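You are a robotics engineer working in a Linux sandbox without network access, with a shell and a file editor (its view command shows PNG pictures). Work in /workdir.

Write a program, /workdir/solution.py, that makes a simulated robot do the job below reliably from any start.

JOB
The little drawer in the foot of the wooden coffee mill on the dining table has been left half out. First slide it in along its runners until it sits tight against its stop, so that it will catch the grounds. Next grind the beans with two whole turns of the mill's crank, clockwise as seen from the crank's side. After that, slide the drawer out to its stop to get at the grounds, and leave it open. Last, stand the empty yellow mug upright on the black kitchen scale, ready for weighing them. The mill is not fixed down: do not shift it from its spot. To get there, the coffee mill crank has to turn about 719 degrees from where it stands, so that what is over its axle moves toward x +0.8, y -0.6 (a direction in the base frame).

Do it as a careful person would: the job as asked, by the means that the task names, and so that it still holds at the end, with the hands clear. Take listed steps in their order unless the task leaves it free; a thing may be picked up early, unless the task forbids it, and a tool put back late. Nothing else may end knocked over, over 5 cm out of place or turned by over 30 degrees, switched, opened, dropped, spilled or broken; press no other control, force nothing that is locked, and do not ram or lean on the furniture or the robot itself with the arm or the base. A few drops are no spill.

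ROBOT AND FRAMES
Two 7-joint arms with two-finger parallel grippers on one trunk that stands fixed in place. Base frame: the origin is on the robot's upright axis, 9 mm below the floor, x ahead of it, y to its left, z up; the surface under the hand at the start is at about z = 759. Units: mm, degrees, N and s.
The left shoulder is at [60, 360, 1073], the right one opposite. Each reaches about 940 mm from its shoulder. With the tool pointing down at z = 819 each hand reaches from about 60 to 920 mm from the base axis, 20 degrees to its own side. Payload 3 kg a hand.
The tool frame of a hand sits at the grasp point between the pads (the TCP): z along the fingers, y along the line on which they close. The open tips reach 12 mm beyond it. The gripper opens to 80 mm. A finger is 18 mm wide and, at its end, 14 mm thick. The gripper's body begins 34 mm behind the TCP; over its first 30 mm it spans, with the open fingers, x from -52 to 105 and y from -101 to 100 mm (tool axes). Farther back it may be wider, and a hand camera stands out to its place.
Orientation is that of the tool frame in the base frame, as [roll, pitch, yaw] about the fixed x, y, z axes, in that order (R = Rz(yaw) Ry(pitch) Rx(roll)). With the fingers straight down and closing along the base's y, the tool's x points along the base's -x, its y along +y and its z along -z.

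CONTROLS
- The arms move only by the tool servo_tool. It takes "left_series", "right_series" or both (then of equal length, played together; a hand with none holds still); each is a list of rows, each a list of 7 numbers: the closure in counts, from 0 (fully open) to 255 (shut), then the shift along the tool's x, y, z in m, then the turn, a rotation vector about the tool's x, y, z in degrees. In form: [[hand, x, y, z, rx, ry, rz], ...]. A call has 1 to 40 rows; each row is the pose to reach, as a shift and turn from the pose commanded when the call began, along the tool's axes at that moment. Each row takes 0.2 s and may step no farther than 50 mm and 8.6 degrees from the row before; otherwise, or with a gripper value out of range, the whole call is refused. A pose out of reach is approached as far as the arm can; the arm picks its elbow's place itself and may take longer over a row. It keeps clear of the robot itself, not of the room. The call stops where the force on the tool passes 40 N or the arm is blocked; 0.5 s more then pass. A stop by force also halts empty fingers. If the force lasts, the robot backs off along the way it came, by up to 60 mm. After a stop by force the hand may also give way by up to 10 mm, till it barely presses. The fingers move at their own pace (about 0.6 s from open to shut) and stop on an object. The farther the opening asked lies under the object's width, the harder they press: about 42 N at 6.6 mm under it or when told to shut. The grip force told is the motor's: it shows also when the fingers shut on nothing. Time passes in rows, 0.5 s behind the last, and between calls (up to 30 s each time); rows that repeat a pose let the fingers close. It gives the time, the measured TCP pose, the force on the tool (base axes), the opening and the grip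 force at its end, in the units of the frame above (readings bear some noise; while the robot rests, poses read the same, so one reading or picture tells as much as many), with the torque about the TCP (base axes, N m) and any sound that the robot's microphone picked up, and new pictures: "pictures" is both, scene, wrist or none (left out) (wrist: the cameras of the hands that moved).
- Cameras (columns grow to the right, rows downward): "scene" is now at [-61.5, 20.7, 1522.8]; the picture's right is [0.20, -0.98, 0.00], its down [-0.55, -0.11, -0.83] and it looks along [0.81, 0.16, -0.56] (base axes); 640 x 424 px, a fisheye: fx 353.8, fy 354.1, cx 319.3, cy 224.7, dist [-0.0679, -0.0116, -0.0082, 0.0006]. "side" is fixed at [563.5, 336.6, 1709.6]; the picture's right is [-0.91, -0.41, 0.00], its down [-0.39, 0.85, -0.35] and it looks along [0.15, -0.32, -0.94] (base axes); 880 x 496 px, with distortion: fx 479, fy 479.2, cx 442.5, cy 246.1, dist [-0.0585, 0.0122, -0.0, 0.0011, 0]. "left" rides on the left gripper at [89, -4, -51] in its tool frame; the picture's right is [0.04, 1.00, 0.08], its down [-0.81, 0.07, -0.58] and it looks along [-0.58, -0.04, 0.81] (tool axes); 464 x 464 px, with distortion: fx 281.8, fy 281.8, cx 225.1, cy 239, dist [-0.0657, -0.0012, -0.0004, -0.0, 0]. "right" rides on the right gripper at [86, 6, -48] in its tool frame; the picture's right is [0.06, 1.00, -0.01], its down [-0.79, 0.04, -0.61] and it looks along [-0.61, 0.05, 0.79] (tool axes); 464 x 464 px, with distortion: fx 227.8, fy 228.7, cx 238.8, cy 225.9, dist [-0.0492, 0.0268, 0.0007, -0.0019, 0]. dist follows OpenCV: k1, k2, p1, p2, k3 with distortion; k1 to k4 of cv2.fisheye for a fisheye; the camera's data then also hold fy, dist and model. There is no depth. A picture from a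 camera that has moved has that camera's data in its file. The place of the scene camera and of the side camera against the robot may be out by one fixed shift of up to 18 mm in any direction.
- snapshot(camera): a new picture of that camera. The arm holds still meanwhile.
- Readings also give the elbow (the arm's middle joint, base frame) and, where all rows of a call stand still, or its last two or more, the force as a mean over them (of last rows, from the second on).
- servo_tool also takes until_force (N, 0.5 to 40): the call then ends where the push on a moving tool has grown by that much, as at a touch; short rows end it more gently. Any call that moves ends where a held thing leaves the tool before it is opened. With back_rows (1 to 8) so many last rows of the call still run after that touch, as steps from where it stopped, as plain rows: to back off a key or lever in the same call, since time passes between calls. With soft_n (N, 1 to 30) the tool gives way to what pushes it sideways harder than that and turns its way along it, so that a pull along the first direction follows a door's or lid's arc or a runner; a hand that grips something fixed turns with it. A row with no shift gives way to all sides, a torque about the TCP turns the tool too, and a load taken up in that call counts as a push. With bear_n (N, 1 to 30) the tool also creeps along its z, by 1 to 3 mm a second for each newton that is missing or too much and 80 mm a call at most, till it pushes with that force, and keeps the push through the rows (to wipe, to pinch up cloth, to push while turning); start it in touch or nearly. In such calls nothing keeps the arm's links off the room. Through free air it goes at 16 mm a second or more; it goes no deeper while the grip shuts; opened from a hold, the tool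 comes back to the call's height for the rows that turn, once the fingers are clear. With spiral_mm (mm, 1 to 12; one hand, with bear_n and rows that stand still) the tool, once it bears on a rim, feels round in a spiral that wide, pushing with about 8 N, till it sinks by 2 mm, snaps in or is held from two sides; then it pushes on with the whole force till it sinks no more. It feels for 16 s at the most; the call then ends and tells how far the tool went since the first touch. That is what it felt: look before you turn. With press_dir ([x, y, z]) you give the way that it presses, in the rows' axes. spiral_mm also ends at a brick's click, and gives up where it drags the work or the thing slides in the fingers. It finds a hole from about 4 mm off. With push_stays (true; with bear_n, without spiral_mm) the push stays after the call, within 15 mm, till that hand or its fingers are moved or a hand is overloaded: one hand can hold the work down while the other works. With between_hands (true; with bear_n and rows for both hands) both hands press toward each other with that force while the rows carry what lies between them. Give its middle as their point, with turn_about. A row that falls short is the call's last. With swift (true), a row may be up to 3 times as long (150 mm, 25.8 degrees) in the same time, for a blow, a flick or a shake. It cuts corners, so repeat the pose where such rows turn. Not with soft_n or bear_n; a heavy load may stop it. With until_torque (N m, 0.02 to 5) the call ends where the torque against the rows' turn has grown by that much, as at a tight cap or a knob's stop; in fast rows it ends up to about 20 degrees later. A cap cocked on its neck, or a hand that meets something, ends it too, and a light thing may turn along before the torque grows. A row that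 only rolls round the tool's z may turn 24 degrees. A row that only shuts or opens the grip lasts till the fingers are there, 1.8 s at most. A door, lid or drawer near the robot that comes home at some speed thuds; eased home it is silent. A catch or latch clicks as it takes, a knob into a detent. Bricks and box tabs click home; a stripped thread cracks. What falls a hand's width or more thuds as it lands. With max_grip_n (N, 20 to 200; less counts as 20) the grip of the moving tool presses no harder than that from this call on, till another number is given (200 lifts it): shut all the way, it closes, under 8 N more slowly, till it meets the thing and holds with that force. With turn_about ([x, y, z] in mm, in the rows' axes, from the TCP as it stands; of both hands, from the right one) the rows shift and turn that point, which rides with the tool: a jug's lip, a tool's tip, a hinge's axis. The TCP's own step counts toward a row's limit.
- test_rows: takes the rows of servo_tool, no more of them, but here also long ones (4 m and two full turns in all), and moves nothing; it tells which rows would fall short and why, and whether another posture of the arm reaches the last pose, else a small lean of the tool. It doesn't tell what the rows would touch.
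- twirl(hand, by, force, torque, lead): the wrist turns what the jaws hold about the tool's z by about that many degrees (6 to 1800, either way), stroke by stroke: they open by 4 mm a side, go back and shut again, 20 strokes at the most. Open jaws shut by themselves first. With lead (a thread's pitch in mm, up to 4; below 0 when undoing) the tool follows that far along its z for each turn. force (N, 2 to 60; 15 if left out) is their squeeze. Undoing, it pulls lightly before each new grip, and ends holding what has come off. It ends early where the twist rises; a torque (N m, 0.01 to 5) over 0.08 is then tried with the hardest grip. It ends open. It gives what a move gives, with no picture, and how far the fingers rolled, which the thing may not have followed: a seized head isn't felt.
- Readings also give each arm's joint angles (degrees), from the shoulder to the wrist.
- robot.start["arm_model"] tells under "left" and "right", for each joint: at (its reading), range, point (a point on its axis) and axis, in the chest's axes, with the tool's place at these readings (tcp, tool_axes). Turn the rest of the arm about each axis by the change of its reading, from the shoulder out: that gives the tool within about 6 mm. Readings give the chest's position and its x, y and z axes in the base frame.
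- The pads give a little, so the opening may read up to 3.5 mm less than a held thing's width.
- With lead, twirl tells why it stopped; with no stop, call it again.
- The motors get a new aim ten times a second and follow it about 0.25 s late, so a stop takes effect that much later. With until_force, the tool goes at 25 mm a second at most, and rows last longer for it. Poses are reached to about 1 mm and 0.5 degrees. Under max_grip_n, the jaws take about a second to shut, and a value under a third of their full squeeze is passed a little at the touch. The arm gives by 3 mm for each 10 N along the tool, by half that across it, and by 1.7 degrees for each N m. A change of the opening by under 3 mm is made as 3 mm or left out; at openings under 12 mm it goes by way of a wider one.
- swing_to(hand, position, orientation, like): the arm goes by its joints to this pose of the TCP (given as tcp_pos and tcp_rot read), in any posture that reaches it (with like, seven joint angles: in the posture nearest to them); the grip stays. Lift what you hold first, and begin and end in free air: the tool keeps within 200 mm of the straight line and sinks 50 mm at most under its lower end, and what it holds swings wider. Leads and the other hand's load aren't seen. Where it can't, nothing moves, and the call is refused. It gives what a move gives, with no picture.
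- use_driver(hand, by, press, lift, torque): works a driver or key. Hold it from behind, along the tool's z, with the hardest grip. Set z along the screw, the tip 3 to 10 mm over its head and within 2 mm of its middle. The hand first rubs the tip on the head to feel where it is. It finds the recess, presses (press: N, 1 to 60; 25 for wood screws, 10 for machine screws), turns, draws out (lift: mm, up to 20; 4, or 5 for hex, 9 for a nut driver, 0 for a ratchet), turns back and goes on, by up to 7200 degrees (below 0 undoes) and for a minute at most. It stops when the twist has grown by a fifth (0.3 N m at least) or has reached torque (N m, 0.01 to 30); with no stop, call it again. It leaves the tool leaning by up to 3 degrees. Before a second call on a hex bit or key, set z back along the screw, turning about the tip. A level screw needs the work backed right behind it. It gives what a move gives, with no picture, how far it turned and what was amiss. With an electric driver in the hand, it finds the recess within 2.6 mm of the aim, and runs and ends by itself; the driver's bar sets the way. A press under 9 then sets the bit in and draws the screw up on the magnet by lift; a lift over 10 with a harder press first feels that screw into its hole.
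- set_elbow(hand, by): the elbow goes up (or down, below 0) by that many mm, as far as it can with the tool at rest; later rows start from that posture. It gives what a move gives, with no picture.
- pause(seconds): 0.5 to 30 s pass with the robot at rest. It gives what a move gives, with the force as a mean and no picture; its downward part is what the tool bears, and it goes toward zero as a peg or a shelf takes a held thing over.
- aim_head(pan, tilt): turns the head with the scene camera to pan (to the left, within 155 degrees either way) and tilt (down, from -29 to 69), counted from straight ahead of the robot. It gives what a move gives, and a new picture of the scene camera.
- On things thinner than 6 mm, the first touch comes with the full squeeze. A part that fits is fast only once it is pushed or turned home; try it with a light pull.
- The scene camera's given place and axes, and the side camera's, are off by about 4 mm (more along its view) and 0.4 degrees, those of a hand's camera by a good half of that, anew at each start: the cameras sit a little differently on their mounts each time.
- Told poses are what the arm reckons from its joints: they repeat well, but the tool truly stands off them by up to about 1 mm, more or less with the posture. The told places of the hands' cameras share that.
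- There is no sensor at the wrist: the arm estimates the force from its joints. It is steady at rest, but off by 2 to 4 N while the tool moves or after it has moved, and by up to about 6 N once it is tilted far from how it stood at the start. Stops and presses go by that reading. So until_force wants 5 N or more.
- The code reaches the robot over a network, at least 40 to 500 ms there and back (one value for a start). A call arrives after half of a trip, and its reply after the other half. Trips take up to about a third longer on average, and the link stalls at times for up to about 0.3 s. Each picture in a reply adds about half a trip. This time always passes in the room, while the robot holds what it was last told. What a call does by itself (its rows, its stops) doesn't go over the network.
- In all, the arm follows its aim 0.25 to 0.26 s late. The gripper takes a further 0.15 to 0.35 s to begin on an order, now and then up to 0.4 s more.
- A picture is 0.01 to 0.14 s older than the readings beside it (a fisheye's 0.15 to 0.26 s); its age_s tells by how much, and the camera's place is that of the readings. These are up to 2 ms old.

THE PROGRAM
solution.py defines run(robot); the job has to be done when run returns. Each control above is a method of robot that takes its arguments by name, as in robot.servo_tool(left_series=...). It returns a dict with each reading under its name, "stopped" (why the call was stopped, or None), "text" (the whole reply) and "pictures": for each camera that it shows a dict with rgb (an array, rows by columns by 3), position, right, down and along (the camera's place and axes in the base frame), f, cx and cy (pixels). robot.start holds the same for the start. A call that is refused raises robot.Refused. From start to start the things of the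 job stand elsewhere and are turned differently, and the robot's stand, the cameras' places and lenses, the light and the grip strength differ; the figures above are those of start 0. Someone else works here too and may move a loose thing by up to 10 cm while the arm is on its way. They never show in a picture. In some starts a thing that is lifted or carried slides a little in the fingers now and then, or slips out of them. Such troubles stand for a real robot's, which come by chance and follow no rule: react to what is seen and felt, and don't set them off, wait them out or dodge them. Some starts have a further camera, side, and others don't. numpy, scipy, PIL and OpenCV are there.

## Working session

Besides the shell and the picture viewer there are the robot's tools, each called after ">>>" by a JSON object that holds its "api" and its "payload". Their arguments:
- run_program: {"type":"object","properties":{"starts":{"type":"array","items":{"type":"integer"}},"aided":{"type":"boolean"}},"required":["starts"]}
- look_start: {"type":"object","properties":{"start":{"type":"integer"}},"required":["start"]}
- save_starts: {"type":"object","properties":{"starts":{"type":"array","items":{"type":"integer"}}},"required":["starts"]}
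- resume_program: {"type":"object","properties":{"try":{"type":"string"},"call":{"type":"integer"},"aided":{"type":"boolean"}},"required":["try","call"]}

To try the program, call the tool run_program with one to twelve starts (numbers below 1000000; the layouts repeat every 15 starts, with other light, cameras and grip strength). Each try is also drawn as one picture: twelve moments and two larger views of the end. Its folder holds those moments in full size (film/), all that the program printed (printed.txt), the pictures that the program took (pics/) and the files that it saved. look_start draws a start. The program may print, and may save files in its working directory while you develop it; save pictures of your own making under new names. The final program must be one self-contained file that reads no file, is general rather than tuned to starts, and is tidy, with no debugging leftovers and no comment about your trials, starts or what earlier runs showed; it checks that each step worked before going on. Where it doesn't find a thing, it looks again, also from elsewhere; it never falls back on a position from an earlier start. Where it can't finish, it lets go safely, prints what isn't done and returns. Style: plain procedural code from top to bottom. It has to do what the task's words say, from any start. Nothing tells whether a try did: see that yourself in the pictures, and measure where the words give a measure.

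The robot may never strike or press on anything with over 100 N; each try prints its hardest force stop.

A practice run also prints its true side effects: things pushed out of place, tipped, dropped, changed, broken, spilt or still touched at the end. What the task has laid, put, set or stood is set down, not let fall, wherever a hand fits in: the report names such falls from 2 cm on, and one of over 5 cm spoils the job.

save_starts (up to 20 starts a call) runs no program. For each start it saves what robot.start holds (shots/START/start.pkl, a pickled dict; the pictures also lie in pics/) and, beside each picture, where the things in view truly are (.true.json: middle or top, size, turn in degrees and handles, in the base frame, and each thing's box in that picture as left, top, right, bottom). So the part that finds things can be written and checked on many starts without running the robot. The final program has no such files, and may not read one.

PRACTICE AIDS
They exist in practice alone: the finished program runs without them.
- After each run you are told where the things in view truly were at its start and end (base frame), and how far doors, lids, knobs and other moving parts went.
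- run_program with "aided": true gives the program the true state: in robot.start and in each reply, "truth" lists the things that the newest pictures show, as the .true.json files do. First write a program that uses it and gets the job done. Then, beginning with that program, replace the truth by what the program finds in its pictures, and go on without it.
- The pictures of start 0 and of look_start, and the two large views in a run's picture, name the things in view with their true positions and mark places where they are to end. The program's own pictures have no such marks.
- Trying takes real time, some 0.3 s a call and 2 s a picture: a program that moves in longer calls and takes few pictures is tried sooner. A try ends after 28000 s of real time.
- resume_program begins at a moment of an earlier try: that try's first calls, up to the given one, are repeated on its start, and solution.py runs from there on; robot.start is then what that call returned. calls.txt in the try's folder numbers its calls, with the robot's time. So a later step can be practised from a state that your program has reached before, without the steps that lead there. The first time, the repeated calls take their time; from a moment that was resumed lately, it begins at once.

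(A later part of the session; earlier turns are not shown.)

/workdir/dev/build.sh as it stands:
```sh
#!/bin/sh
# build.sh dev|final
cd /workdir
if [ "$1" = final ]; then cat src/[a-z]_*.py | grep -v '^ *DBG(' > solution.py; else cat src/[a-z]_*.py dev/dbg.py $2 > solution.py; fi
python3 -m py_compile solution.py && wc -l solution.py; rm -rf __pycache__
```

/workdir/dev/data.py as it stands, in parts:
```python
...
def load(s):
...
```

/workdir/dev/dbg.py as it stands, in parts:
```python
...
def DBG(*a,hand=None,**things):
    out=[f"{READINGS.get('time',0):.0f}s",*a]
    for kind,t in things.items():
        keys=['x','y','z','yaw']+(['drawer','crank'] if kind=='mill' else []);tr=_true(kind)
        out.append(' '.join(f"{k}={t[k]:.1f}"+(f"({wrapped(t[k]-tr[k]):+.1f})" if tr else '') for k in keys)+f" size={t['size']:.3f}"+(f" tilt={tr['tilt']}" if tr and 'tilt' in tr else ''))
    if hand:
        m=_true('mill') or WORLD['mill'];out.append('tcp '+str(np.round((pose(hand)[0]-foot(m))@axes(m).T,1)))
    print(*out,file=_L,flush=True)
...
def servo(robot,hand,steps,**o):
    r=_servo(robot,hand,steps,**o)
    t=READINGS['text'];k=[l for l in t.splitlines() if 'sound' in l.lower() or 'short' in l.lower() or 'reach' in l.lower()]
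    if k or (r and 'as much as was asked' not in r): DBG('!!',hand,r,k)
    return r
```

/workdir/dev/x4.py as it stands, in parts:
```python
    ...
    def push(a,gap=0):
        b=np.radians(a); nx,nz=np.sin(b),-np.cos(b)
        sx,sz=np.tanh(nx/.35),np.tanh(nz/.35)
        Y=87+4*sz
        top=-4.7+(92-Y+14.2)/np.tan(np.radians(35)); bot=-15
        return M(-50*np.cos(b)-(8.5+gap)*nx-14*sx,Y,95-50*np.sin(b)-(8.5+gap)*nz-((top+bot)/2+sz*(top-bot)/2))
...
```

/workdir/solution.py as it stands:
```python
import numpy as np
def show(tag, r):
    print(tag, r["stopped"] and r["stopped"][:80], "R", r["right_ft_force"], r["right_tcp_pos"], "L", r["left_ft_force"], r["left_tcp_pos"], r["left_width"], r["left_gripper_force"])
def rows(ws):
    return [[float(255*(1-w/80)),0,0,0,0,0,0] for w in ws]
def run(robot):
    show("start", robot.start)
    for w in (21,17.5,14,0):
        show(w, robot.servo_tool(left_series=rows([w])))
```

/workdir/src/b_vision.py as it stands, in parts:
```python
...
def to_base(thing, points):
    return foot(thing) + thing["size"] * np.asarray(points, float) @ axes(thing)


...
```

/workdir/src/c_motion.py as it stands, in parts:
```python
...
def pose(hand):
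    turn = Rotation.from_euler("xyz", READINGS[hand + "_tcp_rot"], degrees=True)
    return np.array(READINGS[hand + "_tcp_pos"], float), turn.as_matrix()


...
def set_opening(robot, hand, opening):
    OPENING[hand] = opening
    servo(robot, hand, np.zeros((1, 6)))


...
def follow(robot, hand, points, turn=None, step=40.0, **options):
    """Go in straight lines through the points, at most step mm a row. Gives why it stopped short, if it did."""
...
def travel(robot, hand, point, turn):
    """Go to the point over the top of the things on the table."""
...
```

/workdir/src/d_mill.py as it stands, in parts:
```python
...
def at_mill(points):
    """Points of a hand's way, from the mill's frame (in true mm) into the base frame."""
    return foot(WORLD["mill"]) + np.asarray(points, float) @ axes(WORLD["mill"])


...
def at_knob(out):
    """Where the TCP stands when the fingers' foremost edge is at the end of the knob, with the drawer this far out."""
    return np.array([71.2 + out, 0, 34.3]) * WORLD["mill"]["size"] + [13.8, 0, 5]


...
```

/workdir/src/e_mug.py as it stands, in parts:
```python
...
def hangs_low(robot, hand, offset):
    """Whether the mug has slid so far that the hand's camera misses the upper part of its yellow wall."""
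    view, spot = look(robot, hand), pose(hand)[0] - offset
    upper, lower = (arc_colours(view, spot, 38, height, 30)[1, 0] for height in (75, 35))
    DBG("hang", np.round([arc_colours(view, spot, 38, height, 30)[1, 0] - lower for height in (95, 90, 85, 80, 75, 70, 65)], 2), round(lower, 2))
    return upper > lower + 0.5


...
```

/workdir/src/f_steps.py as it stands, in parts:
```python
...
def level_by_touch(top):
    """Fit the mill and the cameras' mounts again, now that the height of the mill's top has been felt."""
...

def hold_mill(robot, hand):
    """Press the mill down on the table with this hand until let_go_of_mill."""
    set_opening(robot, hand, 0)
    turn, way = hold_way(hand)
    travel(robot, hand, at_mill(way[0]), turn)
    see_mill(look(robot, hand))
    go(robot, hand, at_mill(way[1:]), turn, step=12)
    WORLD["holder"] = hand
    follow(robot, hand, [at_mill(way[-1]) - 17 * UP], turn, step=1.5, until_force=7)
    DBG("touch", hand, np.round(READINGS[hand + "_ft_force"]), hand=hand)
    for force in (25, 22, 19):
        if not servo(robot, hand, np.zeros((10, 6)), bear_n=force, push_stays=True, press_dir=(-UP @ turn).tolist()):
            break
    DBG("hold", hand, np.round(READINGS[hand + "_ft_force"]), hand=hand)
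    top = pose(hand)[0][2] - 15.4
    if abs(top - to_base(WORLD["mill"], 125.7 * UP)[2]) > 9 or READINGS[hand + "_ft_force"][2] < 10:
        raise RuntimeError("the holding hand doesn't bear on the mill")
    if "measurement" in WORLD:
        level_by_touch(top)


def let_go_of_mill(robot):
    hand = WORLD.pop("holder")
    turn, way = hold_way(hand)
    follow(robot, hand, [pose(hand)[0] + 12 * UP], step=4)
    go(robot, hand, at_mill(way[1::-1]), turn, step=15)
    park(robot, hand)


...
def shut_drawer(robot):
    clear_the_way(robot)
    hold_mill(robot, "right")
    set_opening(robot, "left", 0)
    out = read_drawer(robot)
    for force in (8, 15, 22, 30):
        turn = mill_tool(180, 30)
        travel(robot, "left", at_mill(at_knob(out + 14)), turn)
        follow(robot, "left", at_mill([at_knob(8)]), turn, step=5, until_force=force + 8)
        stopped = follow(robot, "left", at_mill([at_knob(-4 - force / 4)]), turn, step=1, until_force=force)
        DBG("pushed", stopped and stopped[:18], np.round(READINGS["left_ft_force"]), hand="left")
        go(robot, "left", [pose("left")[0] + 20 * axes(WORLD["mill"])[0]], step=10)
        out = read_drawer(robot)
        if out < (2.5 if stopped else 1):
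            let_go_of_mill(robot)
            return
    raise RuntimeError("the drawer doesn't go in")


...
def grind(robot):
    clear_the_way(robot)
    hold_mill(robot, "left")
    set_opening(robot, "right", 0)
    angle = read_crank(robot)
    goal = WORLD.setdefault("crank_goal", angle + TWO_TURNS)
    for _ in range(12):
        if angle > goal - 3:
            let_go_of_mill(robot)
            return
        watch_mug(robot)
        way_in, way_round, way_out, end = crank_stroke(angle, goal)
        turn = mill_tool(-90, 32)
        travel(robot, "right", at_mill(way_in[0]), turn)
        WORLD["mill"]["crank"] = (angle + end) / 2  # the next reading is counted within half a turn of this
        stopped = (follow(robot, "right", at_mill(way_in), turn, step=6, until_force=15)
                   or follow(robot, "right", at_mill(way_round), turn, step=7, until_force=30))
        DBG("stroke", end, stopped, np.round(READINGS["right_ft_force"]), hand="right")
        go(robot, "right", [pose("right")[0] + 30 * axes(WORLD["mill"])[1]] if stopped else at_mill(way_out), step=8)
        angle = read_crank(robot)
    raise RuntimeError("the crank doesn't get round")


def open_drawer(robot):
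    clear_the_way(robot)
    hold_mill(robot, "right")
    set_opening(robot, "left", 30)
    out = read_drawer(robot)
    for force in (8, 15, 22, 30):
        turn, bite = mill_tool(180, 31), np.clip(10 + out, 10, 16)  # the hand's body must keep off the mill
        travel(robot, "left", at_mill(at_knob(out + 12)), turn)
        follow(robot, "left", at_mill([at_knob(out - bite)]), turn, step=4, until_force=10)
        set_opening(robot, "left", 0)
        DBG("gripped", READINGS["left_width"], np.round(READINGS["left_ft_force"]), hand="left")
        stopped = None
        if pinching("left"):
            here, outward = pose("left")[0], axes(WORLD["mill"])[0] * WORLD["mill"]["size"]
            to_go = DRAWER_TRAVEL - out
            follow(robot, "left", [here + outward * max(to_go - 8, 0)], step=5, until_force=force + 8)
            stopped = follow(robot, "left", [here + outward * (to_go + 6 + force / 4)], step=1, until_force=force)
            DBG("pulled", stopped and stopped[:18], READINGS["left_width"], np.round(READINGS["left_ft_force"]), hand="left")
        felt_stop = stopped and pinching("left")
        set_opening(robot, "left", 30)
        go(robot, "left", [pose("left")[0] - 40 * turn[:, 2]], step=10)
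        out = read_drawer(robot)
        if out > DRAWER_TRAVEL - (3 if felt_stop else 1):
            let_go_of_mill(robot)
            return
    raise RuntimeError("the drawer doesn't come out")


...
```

```bash
cd /workdir && python3 - <<'E'
p='src/f_steps.py'; s=open(p).read()
s=s.replace('''def hold_mill(robot, hand):''','''def bear_on_mill(robot):
    """Have the holding hand press, unless it still does: a jolt can end its push."""
    hand = WORLD["holder"]
    for force in (25, 22, 19):
        if READINGS[hand + "_ft_force"][2] < 15:
            down = (-UP @ pose(hand)[1]).tolist()
            servo(robot, hand, np.zeros((10, 6)), bear_n=force, push_stays=True, press_dir=down)
            DBG("hold", hand, np.round(READINGS[hand + "_ft_force"]), hand=hand)
    top = pose(hand)[0][2] - 15.4
    if abs(top - to_base(WORLD["mill"], 125.7 * UP)[2]) > 9 or READINGS[hand + "_ft_force"][2] < 10:
        raise RuntimeError("the holding hand doesn't bear on the mill")
    if "measurement" in WORLD:
        level_by_touch(top)


def hold_mill(robot, hand):''')
a=s.index('    for force in (25, 22, 19):\n        if not servo'); b=s.index('\n\ndef let_go_of_mill')
s=s[:a]+'    bear_on_mill(robot)\n'+s[b:]
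s=s.replace('''        travel(robot, "left", at_mill(at_knob(out + 14)), turn)
''','''        travel(robot, "left", at_mill(at_knob(out + 14)), turn)
        bear_on_mill(robot)
''')
s=s.replace('''        travel(robot, "right", at_mill(way_in[0]), turn)
''','''        travel(robot, "right", at_mill(way_in[0]), turn)
        bear_on_mill(robot)
''')
s=s.replace('''        set_opening(robot, "left", 0)
        DBG("gripped"''','''        for opening in (18, 14, 0):  # by stages, so as not to jolt the mill
            set_opening(robot, "left", opening)
        bear_on_mill(robot)
        DBG("gripped"''')
s=s.replace('''        follow(robot, "left", at_mill([at_knob(8)]), turn, step=5, until_force=force + 8)
''','''        follow(robot, "left", at_mill([at_knob(8)]), turn, step=5, until_force=force + 8)
        bear_on_mill(robot)
''')
s=s.replace('''max(to_go - 8, 0)], step=5, until_force=force + 8)
''','''max(to_go - 8, 0)], step=5, until_force=force + 8)
            bear_on_mill(robot)
''')
open(p,'w').write(s)
E
sed -n '/^def bear_on_mill/,/^def mug_onto_scale/p' src/f_steps.py | grep -v DBG; dev/build.sh final; awk 'length>120' solution.py; python3 -m pyflakes solution.py 2>&1 | head
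```

```text
def bear_on_mill(robot):
    """Have the holding hand press, unless it still does: a jolt can end its push."""
    hand = WORLD["holder"]
    for force in (25, 22, 19):
        if READINGS[hand + "_ft_force"][2] < 15:
            down = (-UP @ pose(hand)[1]).tolist()
            servo(robot, hand, np.zeros((10, 6)), bear_n=force, push_stays=True, press_dir=down)
    top = pose(hand)[0][2] - 15.4
    if abs(top - to_base(WORLD["mill"], 125.7 * UP)[2]) > 9 or READINGS[hand + "_ft_force"][2] < 10:
        raise RuntimeError("the holding hand doesn't bear on the mill")
    if "measurement" in WORLD:
        level_by_touch(top)


def hold_mill(robot, hand):
    """Press the mill down on the table with this hand until let_go_of_mill."""
    set_opening(robot, hand, 0)
    turn, way = hold_way(hand)
    travel(robot, hand, at_mill(way[0]), turn)
    see_mill(look(robot, hand))
    go(robot, hand, at_mill(way[1:]), turn, step=12)
    WORLD["holder"] = hand
    follow(robot, hand, [at_mill(way[-1]) - 17 * UP], turn, step=1.5, until_force=7)
    bear_on_mill(robot)


def let_go_of_mill(robot):
    hand = WORLD.pop("holder")
    turn, way = hold_way(hand)
    follow(robot, hand, [pose(hand)[0] + 12 * UP], step=4)
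    go(robot, hand, at_mill(way[1::-1]), turn, step=15)
    park(robot, hand)


def clear_the_way(robot):
    """Stand the mug aside if it is where the hands have to work the mill."""
    park(robot, "left", "right")
    if shift_of(sight(look(robot, "scene"), "mug")) < 15 and room_for_mill_work(foot(WORLD["mug"])) > 25:
        return
    for _ in range(6):
        hand = locate(robot, "mug")
        if room_for_mill_work(foot(WORLD["mug"])) > 25:
            park(robot, hand)
            return
        carry_mug(robot, hand, *table_spots(clear_of_mill_work=True))
    raise RuntimeError("the mug stays in the hands' way")


def shut_drawer(robot):
    clear_the_way(robot)
    hold_mill(robot, "right")
    set_opening(robot, "left", 0)
    out = read_drawer(robot)
    for force in (8, 15, 22, 30):
        turn = mill_tool(180, 30)
        travel(robot, "left", at_mill(at_knob(out + 14)), turn)
        bear_on_mill(robot)
        follow(robot, "left", at_mill([at_knob(8)]), turn, step=5, until_force=force + 8)
        bear_on_mill(robot)
        stopped = follow(robot, "left", at_mill([at_knob(-4 - force / 4)]), turn, step=1, until_force=force)
        go(robot, "left", [pose("left")[0] + 20 * axes(WORLD["mill"])[0]], step=10)
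        out = read_drawer(robot)
        if out < (2.5 if stopped else 1):
            let_go_of_mill(robot)
            return
    raise RuntimeError("the drawer doesn't go in")


def watch_mug(robot):
    """Make sure with the head that nobody has put the mug where the cranking hand is going."""
    if shift_of(sight(look(robot, "scene"), "mug")) > 15:
        park(robot, "right")
        if shift_of(sight(look(robot, "scene"), "mug")) > 15:
            raise RuntimeError("the mug has been moved")


def grind(robot):
    clear_the_way(robot)
    hold_mill(robot, "left")
    set_opening(robot, "right", 0)
    angle = read_crank(robot)
    goal = WORLD.setdefault("crank_goal", angle + TWO_TURNS)
    for _ in range(12):
        if angle > goal - 3:
            let_go_of_mill(robot)
            return
        watch_mug(robot)
        way_in, way_round, way_out, end = crank_stroke(angle, goal)
        turn = mill_tool(-90, 32)
        travel(robot, "right", at_mill(way_in[0]), turn)
        bear_on_mill(robot)
        WORLD["mill"]["crank"] = (angle + end) / 2  # the next reading is counted within half a turn of this
        stopped = (follow(robot, "right", at_mill(way_in), turn, step=6, until_force=15)
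                   or follow(robot, "right", at_mill(way_round), turn, step=7, until_force=30))
        go(robot, "right", [pose("right")[0] + 30 * axes(WORLD["mill"])[1]] if stopped else at_mill(way_out), step=8)
        angle = read_crank(robot)
    raise RuntimeError("the crank doesn't get round")


def open_drawer(robot):
    clear_the_way(robot)
    hold_mill(robot, "right")
    set_opening(robot, "left", 30)
    out = read_drawer(robot)
    for force in (8, 15, 22, 30):
        turn, bite = mill_tool(180, 31), np.clip(10 + out, 10, 16)  # the hand's body must keep off the mill
        travel(robot, "left", at_mill(at_knob(out + 12)), turn)
        follow(robot, "left", at_mill([at_knob(out - bite)]), turn, step=4, until_force=10)
        for opening in (18, 14, 0):  # by stages, so as not to jolt the mill
            set_opening(robot, "left", opening)
        bear_on_mill(robot)
        stopped = None
        if pinching("left"):
            here, outward = pose("left")[0], axes(WORLD["mill"])[0] * WORLD["mill"]["size"]
            to_go = DRAWER_TRAVEL - out
            follow(robot, "left", [here + outward * max(to_go - 8, 0)], step=5, until_force=force + 8)
            bear_on_mill(robot)
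            stopped = follow(robot, "left", [here + outward * (to_go + 6 + force / 4)], step=1, until_force=force)
        felt_stop = stopped and pinching("left")
        set_opening(robot, "left", 30)
        go(robot, "left", [pose("left")[0] - 40 * turn[:, 2]], step=10)
        out = read_drawer(robot)
        if out > DRAWER_TRAVEL - (3 if felt_stop else 1):
            let_go_of_mill(robot)
            return
    raise RuntimeError("the drawer doesn't come out")


def mug_onto_scale(robot):
1078 solution.py
python3.13: No module named pyflakes
```

```bash
cd /workdir && python3 - <<'E'
p='src/f_steps.py'; s=open(p).read()
s=s.replace('''    """Have the holding hand press, unless it still does: a jolt can end its push."""''','''    """Have the holding hand press, unless it still does: a jolt can end its push. Gives the height felt."""''')
s=s.replace('''    if "measurement" in WORLD:
        level_by_touch(top)
''','''    return top
''')
s=s.replace('''hand=hand)
    bear_on_mill(robot)

''','''hand=hand)
    top = bear_on_mill(robot)
    if "measurement" in WORLD:
        level_by_touch(top)

''')
open(p,'w').write(s)
E
sed -n '/^def bear_on_mill/,/^def let_go/p' src/f_steps.py | grep -v DBG | tail -n 22; dev/build.sh dev
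```

```text
            servo(robot, hand, np.zeros((10, 6)), bear_n=force, push_stays=True, press_dir=down)
    top = pose(hand)[0][2] - 15.4
    if abs(top - to_base(WORLD["mill"], 125.7 * UP)[2]) > 9 or READINGS[hand + "_ft_force"][2] < 10:
        raise RuntimeError("the holding hand doesn't bear on the mill")
    return top


def hold_mill(robot, hand):
    """Press the mill down on the table with this hand until let_go_of_mill."""
    set_opening(robot, hand, 0)
    turn, way = hold_way(hand)
    travel(robot, hand, at_mill(way[0]), turn)
    see_mill(look(robot, hand))
    go(robot, hand, at_mill(way[1:]), turn, step=12)
    WORLD["holder"] = hand
    follow(robot, hand, [at_mill(way[-1]) - 17 * UP], turn, step=1.5, until_force=7)
    top = bear_on_mill(robot)
    if "measurement" in WORLD:
        level_by_touch(top)


def let_go_of_mill(robot):
1138 solution.py
```

>>> {"api": "run_program", "payload": {"starts": [107,72,73,74], "aided": true}}

```text
start 107: the program ran to its end; ended at 386 s after 217 calls; force stops 0; side effects: none; picture: runs/027_start107/film.png
truly, at the start (base frame, mm): coffee mill drawer middle [738.0, -89.0, 776.0], slid to 28.2 (shut 0.0, open 65.0); coffee mill crank middle [730.0, -189.0, 843.0], turned to 1.4 degrees (shut 0.0, open 360.0); mug middle [688.0, -366.0, 794.0], turned -123.0 degrees; kitchen scale pan top [765.0, 174.0, 766.0], turned -95.0 degrees; kitchen scale tare button middle [656.0, 128.0, 767.0], slid to -0.0 (shut 0.0, open 2.0); kitchen scale middle [747.0, 175.0, 757.0], turned -95.0 degrees; chess rook middle [662.0, -619.0, 784.0], turned -166.0 degrees; coffee mill middle [762.0, -118.0, 834.0], turned -141.0 degrees; spray bottle trigger middle [906.0, 354.0, 974.0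], turned to -0.0 degrees (shut 0.0, open 20.0)
truly, at the end (base frame, mm): coffee mill drawer middle [715.0, -61.0, 776.0], slid to 65.0 (shut 0.0, open 65.0); coffee mill crank middle [730.0, -188.0, 840.0], turned to 725.7 degrees (shut 0.0, open 360.0); mug middle [756.0, 163.0, 812.0], turned -120.0 degrees; kitchen scale pan top [765.0, 174.0, 766.0], turned -95.0 degrees; chess rook middle [662.0, -619.0, 784.0], turned -166.0 degrees; chess knight middle [706.0, -608.0, 787.0], turned -166.0 degrees; chess pawn middle [673.0, -663.0, 781.0], turned 104.0 degrees
truly, parts that move: coffee mill drawer slides from 0 (shut) to 65 (open) mm: 28.2 at the start, -0 to 65 on the way, 65 at the end; coffee mill crank turns from 0 (shut) to 360 (open) degrees: 1.4 at the start, 1.4 to 725.7 on the way, 725.7 at the end; kitchen scale tare button slides from 0 (shut) to 2 (open) mm: -0 at the start, -0 to -0 on the way, -0 at the end; spray bottle trigger turns from 0 (shut) to 20 (open) degrees: -0 at the start, -0 to -0 on the way, -0 at the end
Done: shut the drawer
Done: turn the crank twice
Done: open the drawer
Done: stand the mug on the scale
Done: check that the drawer is open

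start 72: the program ran to its end; ended at 434 s after 231 calls; force stops 0; side effects: none; picture: runs/027_start72/film.png
truly, at the start (base frame, mm): coffee mill drawer middle [805.0, 70.0, 768.0], slid to 34.0 (shut 0.0, open 65.0); coffee mill crank middle [822.0, -32.0, 835.0], turned to 1.4 degrees (shut 0.0, open 360.0); mug middle [841.0, -281.0, 786.0], turned -137.0 degrees; kitchen scale pan top [768.0, 336.0, 758.0], turned -92.0 degrees; kitchen scale tare button middle [662.0, 286.0, 759.0], slid to -0.0 (shut 0.0, open 2.0); kitchen scale middle [750.0, 337.0, 749.0], turned -92.0 degrees; coffee mill middle [838.0, 44.0, 826.0], turned -129.0 degrees
truly, at the end (base frame, mm): coffee mill drawer middle [781.0, 89.0, 768.0], slid to 65.0 (shut 0.0, open 65.0); coffee mill crank middle [821.0, -32.0, 832.0], turned to 725.5 degrees (shut 0.0, open 360.0); mug middle [756.0, 327.0, 804.0], turned -136.0 degrees; kitchen scale pan top [768.0, 336.0, 758.0], turned -92.0 degrees; kitchen scale tare button middle [662.0, 286.0, 759.0], slid to -0.0 (shut 0.0, open 2.0)
truly, parts that move: coffee mill drawer slides from 0 (shut) to 65 (open) mm: 34 at the start, 0 to 65 on the way, 65 at the end; coffee mill crank turns from 0 (shut) to 360 (open) degrees: 1.4 at the start, 1.4 to 725.5 on the way, 725.5 at the end; kitchen scale tare button slides from 0 (shut) to 2 (open) mm: -0 at the start, -0 to -0 on the way, -0 at the end; spray bottle trigger turns from 0 (shut) to 20 (open) degrees: -0 at the start, -0 to -0 on the way, -0 at the end
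Done: shut the drawer
Done: turn the crank twice
Done: open the drawer
The mug isn't where it stood.
The mug hangs low in the fingers, so it is set down here.
The mug touches down early: it may have slid in the fingers.
Done: stand the mug on the scale
Done: check that the drawer is open

start 73: the program ran to its end; ended at 439 s after 228 calls; force stops 0; side effects: none; picture: runs/027_start73/film.png
truly, at the start (base frame, mm): coffee mill drawer middle [818.0, 17.0, 786.0], slid to 30.0 (shut 0.0, open 65.0); coffee mill crank middle [819.0, -84.0, 853.0], turned to 1.4 degrees (shut 0.0, open 360.0); mug middle [688.0, -195.0, 805.0], turned 84.0 degrees; kitchen scale pan top [819.0, 298.0, 777.0], turned -107.0 degrees; kitchen scale tare button middle [703.0, 276.0, 778.0], slid to -0.0 (shut 0.0, open 2.0); kitchen scale middle [802.0, 303.0, 768.0], turned -107.0 degrees; coffee mill middle [845.0, -10.0, 844.0], turned -136.0 degrees
truly, at the end (base frame, mm): coffee mill drawer middle [793.0, 42.0, 786.0], slid to 65.0 (shut 0.0, open 65.0); coffee mill crank middle [819.0, -84.0, 851.0], turned to 724.4 degrees (shut 0.0, open 360.0); mug middle [820.0, 313.0, 823.0], turned 78.0 degrees; kitchen scale pan top [819.0, 298.0, 777.0], turned -107.0 degrees; chess rook middle [740.0, -566.0, 795.0], turned -145.0 degrees
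truly, parts that move: coffee mill drawer slides from 0 (shut) to 65 (open) mm: 30 at the start, -0 to 65 on the way, 65 at the end; coffee mill crank turns from 0 (shut) to 360 (open) degrees: 1.4 at the start, 1.4 to 724.4 on the way, 724.4 at the end; kitchen scale tare button slides from 0 (shut) to 2 (open) mm: -0 at the start, -0 to -0 on the way, -0 at the end; spray bottle trigger turns from 0 (shut) to 20 (open) degrees: -0 at the start, -0 to -0 on the way, -0 at the end
The mug isn't where it stood.
Done: shut the drawer
Done: turn the crank twice
Done: open the drawer
Done: stand the mug on the scale
Done: check that the drawer is open

start 74: the program ran to its end; ended at 411 s after 198 calls; force stops 0; side effects: none; picture: runs/027_start74/film.png
truly, at the start (base frame, mm): coffee mill drawer middle [763.0, 73.0, 777.0], slid to 31.8 (shut 0.0, open 65.0); coffee mill crank middle [776.0, -28.0, 843.0], turned to 1.4 degrees (shut 0.0, open 360.0); mug middle [867.0, -217.0, 795.0], turned 110.0 degrees; kitchen scale pan top [737.0, 355.0, 767.0], turned -68.0 degrees; kitchen scale tare button middle [661.0, 265.0, 768.0], slid to -0.0 (shut 0.0, open 2.0); kitchen scale middle [720.0, 348.0, 758.0], turned -68.0 degrees; coffee mill middle [794.0, 48.0, 835.0], turned -129.0 degrees; spray bottle middle [831.0, 560.0, 884.0], turned -175.0 degrees; spray bottle trigger middle [867.0, 563.0, 975.0], turned to -0.0 degrees (shut 0.0, open 20.0)
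truly, at the end (base frame, mm): coffee mill drawer middle [737.0, 94.0, 777.0], slid to 65.0 (shut 0.0, open 65.0); coffee mill crank middle [776.0, -28.0, 841.0], turned to 724.9 degrees (shut 0.0, open 360.0); mug middle [731.0, 371.0, 813.0], turned 103.0 degrees; kitchen scale pan top [737.0, 355.0, 767.0], turned -68.0 degrees; spray bottle trigger middle [867.0, 563.0, 975.0], turned to -0.0 degrees (shut 0.0, open 20.0); chess rook middle [757.0, -468.0, 785.0], turned -156.0 degrees; kitchen scale tare button middle [661.0, 265.0, 768.0], slid to -0.0 (shut 0.0, open 2.0)
truly, parts that move: coffee mill drawer slides from 0 (shut) to 65 (open) mm: 31.8 at the start, -0 to 65 on the way, 65 at the end; coffee mill crank turns from 0 (shut) to 360 (open) degrees: 1.4 at the start, 1.4 to 724.9 on the way, 724.9 at the end; kitchen scale tare button slides from 0 (shut) to 2 (open) mm: -0 at the start, -0 to -0 on the way, -0 at the end; spray bottle trigger turns from 0 (shut) to 20 (open) degrees: -0 at the start, -0 to -0 on the way, -0 at the end
Done: shut the drawer
Done: turn the crank twice
Done: open the drawer
The mug touches down early: it may have slid in the fingers.
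Done: stand the mug on the scale
Done: check that the drawer is open
```

```bash
cd /workdir && for s in 107 72 73 74; do echo == $s; grep -h "hang\| down \|hold \|pulled\|!!" runs/027_start$s/log.txt | cut -c1-100; done; dev/build.sh final; awk 'length>120' solution.py; grep -n "DBG\|truth\|open(" solution.py
```

```text
== 107
65s hang [0.92 0.06 0.02 0.02 0.02 0.02 0.02] -1.13
69s down stopped in row 19  [0.1 0.7 1.6] 5.7
90s hold right [-7.  2. 24.] tcp [-38.1  42.7 141.6]
141s hold left [-10.   5.  25.] tcp [ 44.  -39.8 141.5]
272s hold right [-9.  2. 25.] tcp [-38.8  42.6 141.6]
293s pulled stopped in row 11  13.5 [-5.  0.  2.] tcp [140.6  -0.6  38.6]
328s hang [0.27 0.1  0.09 0.09 0.09 0.08 0.07] -1.24
332s down stopped in row 20  [1.  0.2 1.1] 5.7
361s hang [0.26 0.04 0.03 0.03 0.02 0.02 0.01] -1.25
370s down stopped in row 21  [0.5 0.3 1. ] 5.7
== 72
66s hold right [-9. -0. 25.] tcp [-37.9  42.9 142. ]
121s hold left [-9.  1. 25.] tcp [ 43.7 -39.3 141.6]
258s hold right [-9. -2. 25.] tcp [-37.9  43.6 142.1]
280s pulled stopped in row 13  12.9 [-1. -4.  1.] tcp [139.9  -0.9  41.3]
320s hang [2.28 2.22 0.88 0.28 0.23 0.28 0.3 ] -2.44
324s down stopped in row 19  [-0.3  0.4  2.9] 5.5
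382s hang [2.   2.   1.93 1.9  1.78 0.43 0.05] -2.14
387s down stopped in row 22  [ 0.1  0.5 16.9] 4.2
389s down stopped in row 6 ( [-0.2  0.  16. ] 4.2
411s hang [ 1.62  1.57 -0.23 -0.18 -0.16 -0.19 -0.25] -1.79
420s down stopped in row 21  [0.2 0.7 1.8] 5.5
== 73
87s hang [ 1.37  0.36  0.01 -0.   -0.01 -0.01 -0.02] -1.62
92s down stopped in row 21  [0.9 0.  2. ] 6.0
116s hold right [-8.  4. 25.] tcp [-38.9  42.4 140.4]
169s hold left [-7.  1. 25.] tcp [ 43.9 -40.2 140.3]
313s hold right [-5.  1. 26.] tcp [-37.9  42.6 140.4]
336s pulled stopped in row 12  13.1 [ 1. -1. -1.] tcp [140.3  -1.2  38.6]
377s hang [1.31 0.08 0.09 0.08 0.04 0.04 0.04] -1.66
382s down stopped in row 21  [ 0.1 -0.1  0.4] 4.6
414s hang [ 1.04  0.06  0.05  0.05  0.03  0.   -0.02] -1.38
422s down stopped in row 21  [0.6 0.1 0.8] 5.8
== 74
67s hold right [-7.  0. 25.] tcp [-38.5  43.1 141.6]
122s hold left [-13.  -1.  25.] tcp [ 45.5 -39.1 140.8]
274s hold right [-5.  0. 25.] tcp [-38.2  43.5 141.6]
297s pulled stopped in row 12  13.0 [-4. -0. -1.] tcp [140.6  -0.7  38.5]
341s hang [ 0.8   0.76  0.81  0.69  0.1  -0.08 -0.09] -0.97
344s down stopped in row 11  [ 0.1 -0.6 14.7] 4.9
346s down stopped in row 6 ( [ 0.2 -0.4 14.5] 4.9
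384s hang [0.8  0.02 0.03 0.03 0.03 0.03 0.02] -1.03
394s down stopped in row 20  [ 0.3 -0.8  2.5] 5.7
1079 solution.py
1034:def leave_drawer_open(robot):
```

```bash
cd /workdir && sed -i 's/for height in (75, 35))/for height in (70, 35))/' src/e_mug.py && dev/build.sh final && python3 -B - <<'E'
import json,glob,numpy as np
from PIL import Image
import solution as S
for r,tcp,rot in (('023',[613.5,-302.4,865.7],[-179.5,23.8,132.5]),('021',[597.1,176.7,865.3],[-179.9,24.0,132.3])):
    f=glob.glob(f'runs/{r}_start116/pics/*left.png')[0]
    p=json.load(open(f[:-3]+'json')); p={k:(np.array(v) if isinstance(v,list) else v) for k,v in p.items()}
    p['rgb']=np.array(Image.open(f).convert('RGB'))
    class R:
        def snapshot(self,camera): return {'pictures':{camera:p}}
    S.READINGS.update(left_tcp_pos=tcp,left_tcp_rot=rot)
    y=S.pose('left')[1][:,1]
    print(r,S.hangs_low(R(),'left',-37.5*y+80*S.UP))
E
cp solution.py dev/final_v2.py; md5sum solution.py
```

```text
1079 solution.py
023 False
021 True
789c3813f3318a04fbbdd8900c80bdde  solution.py
```

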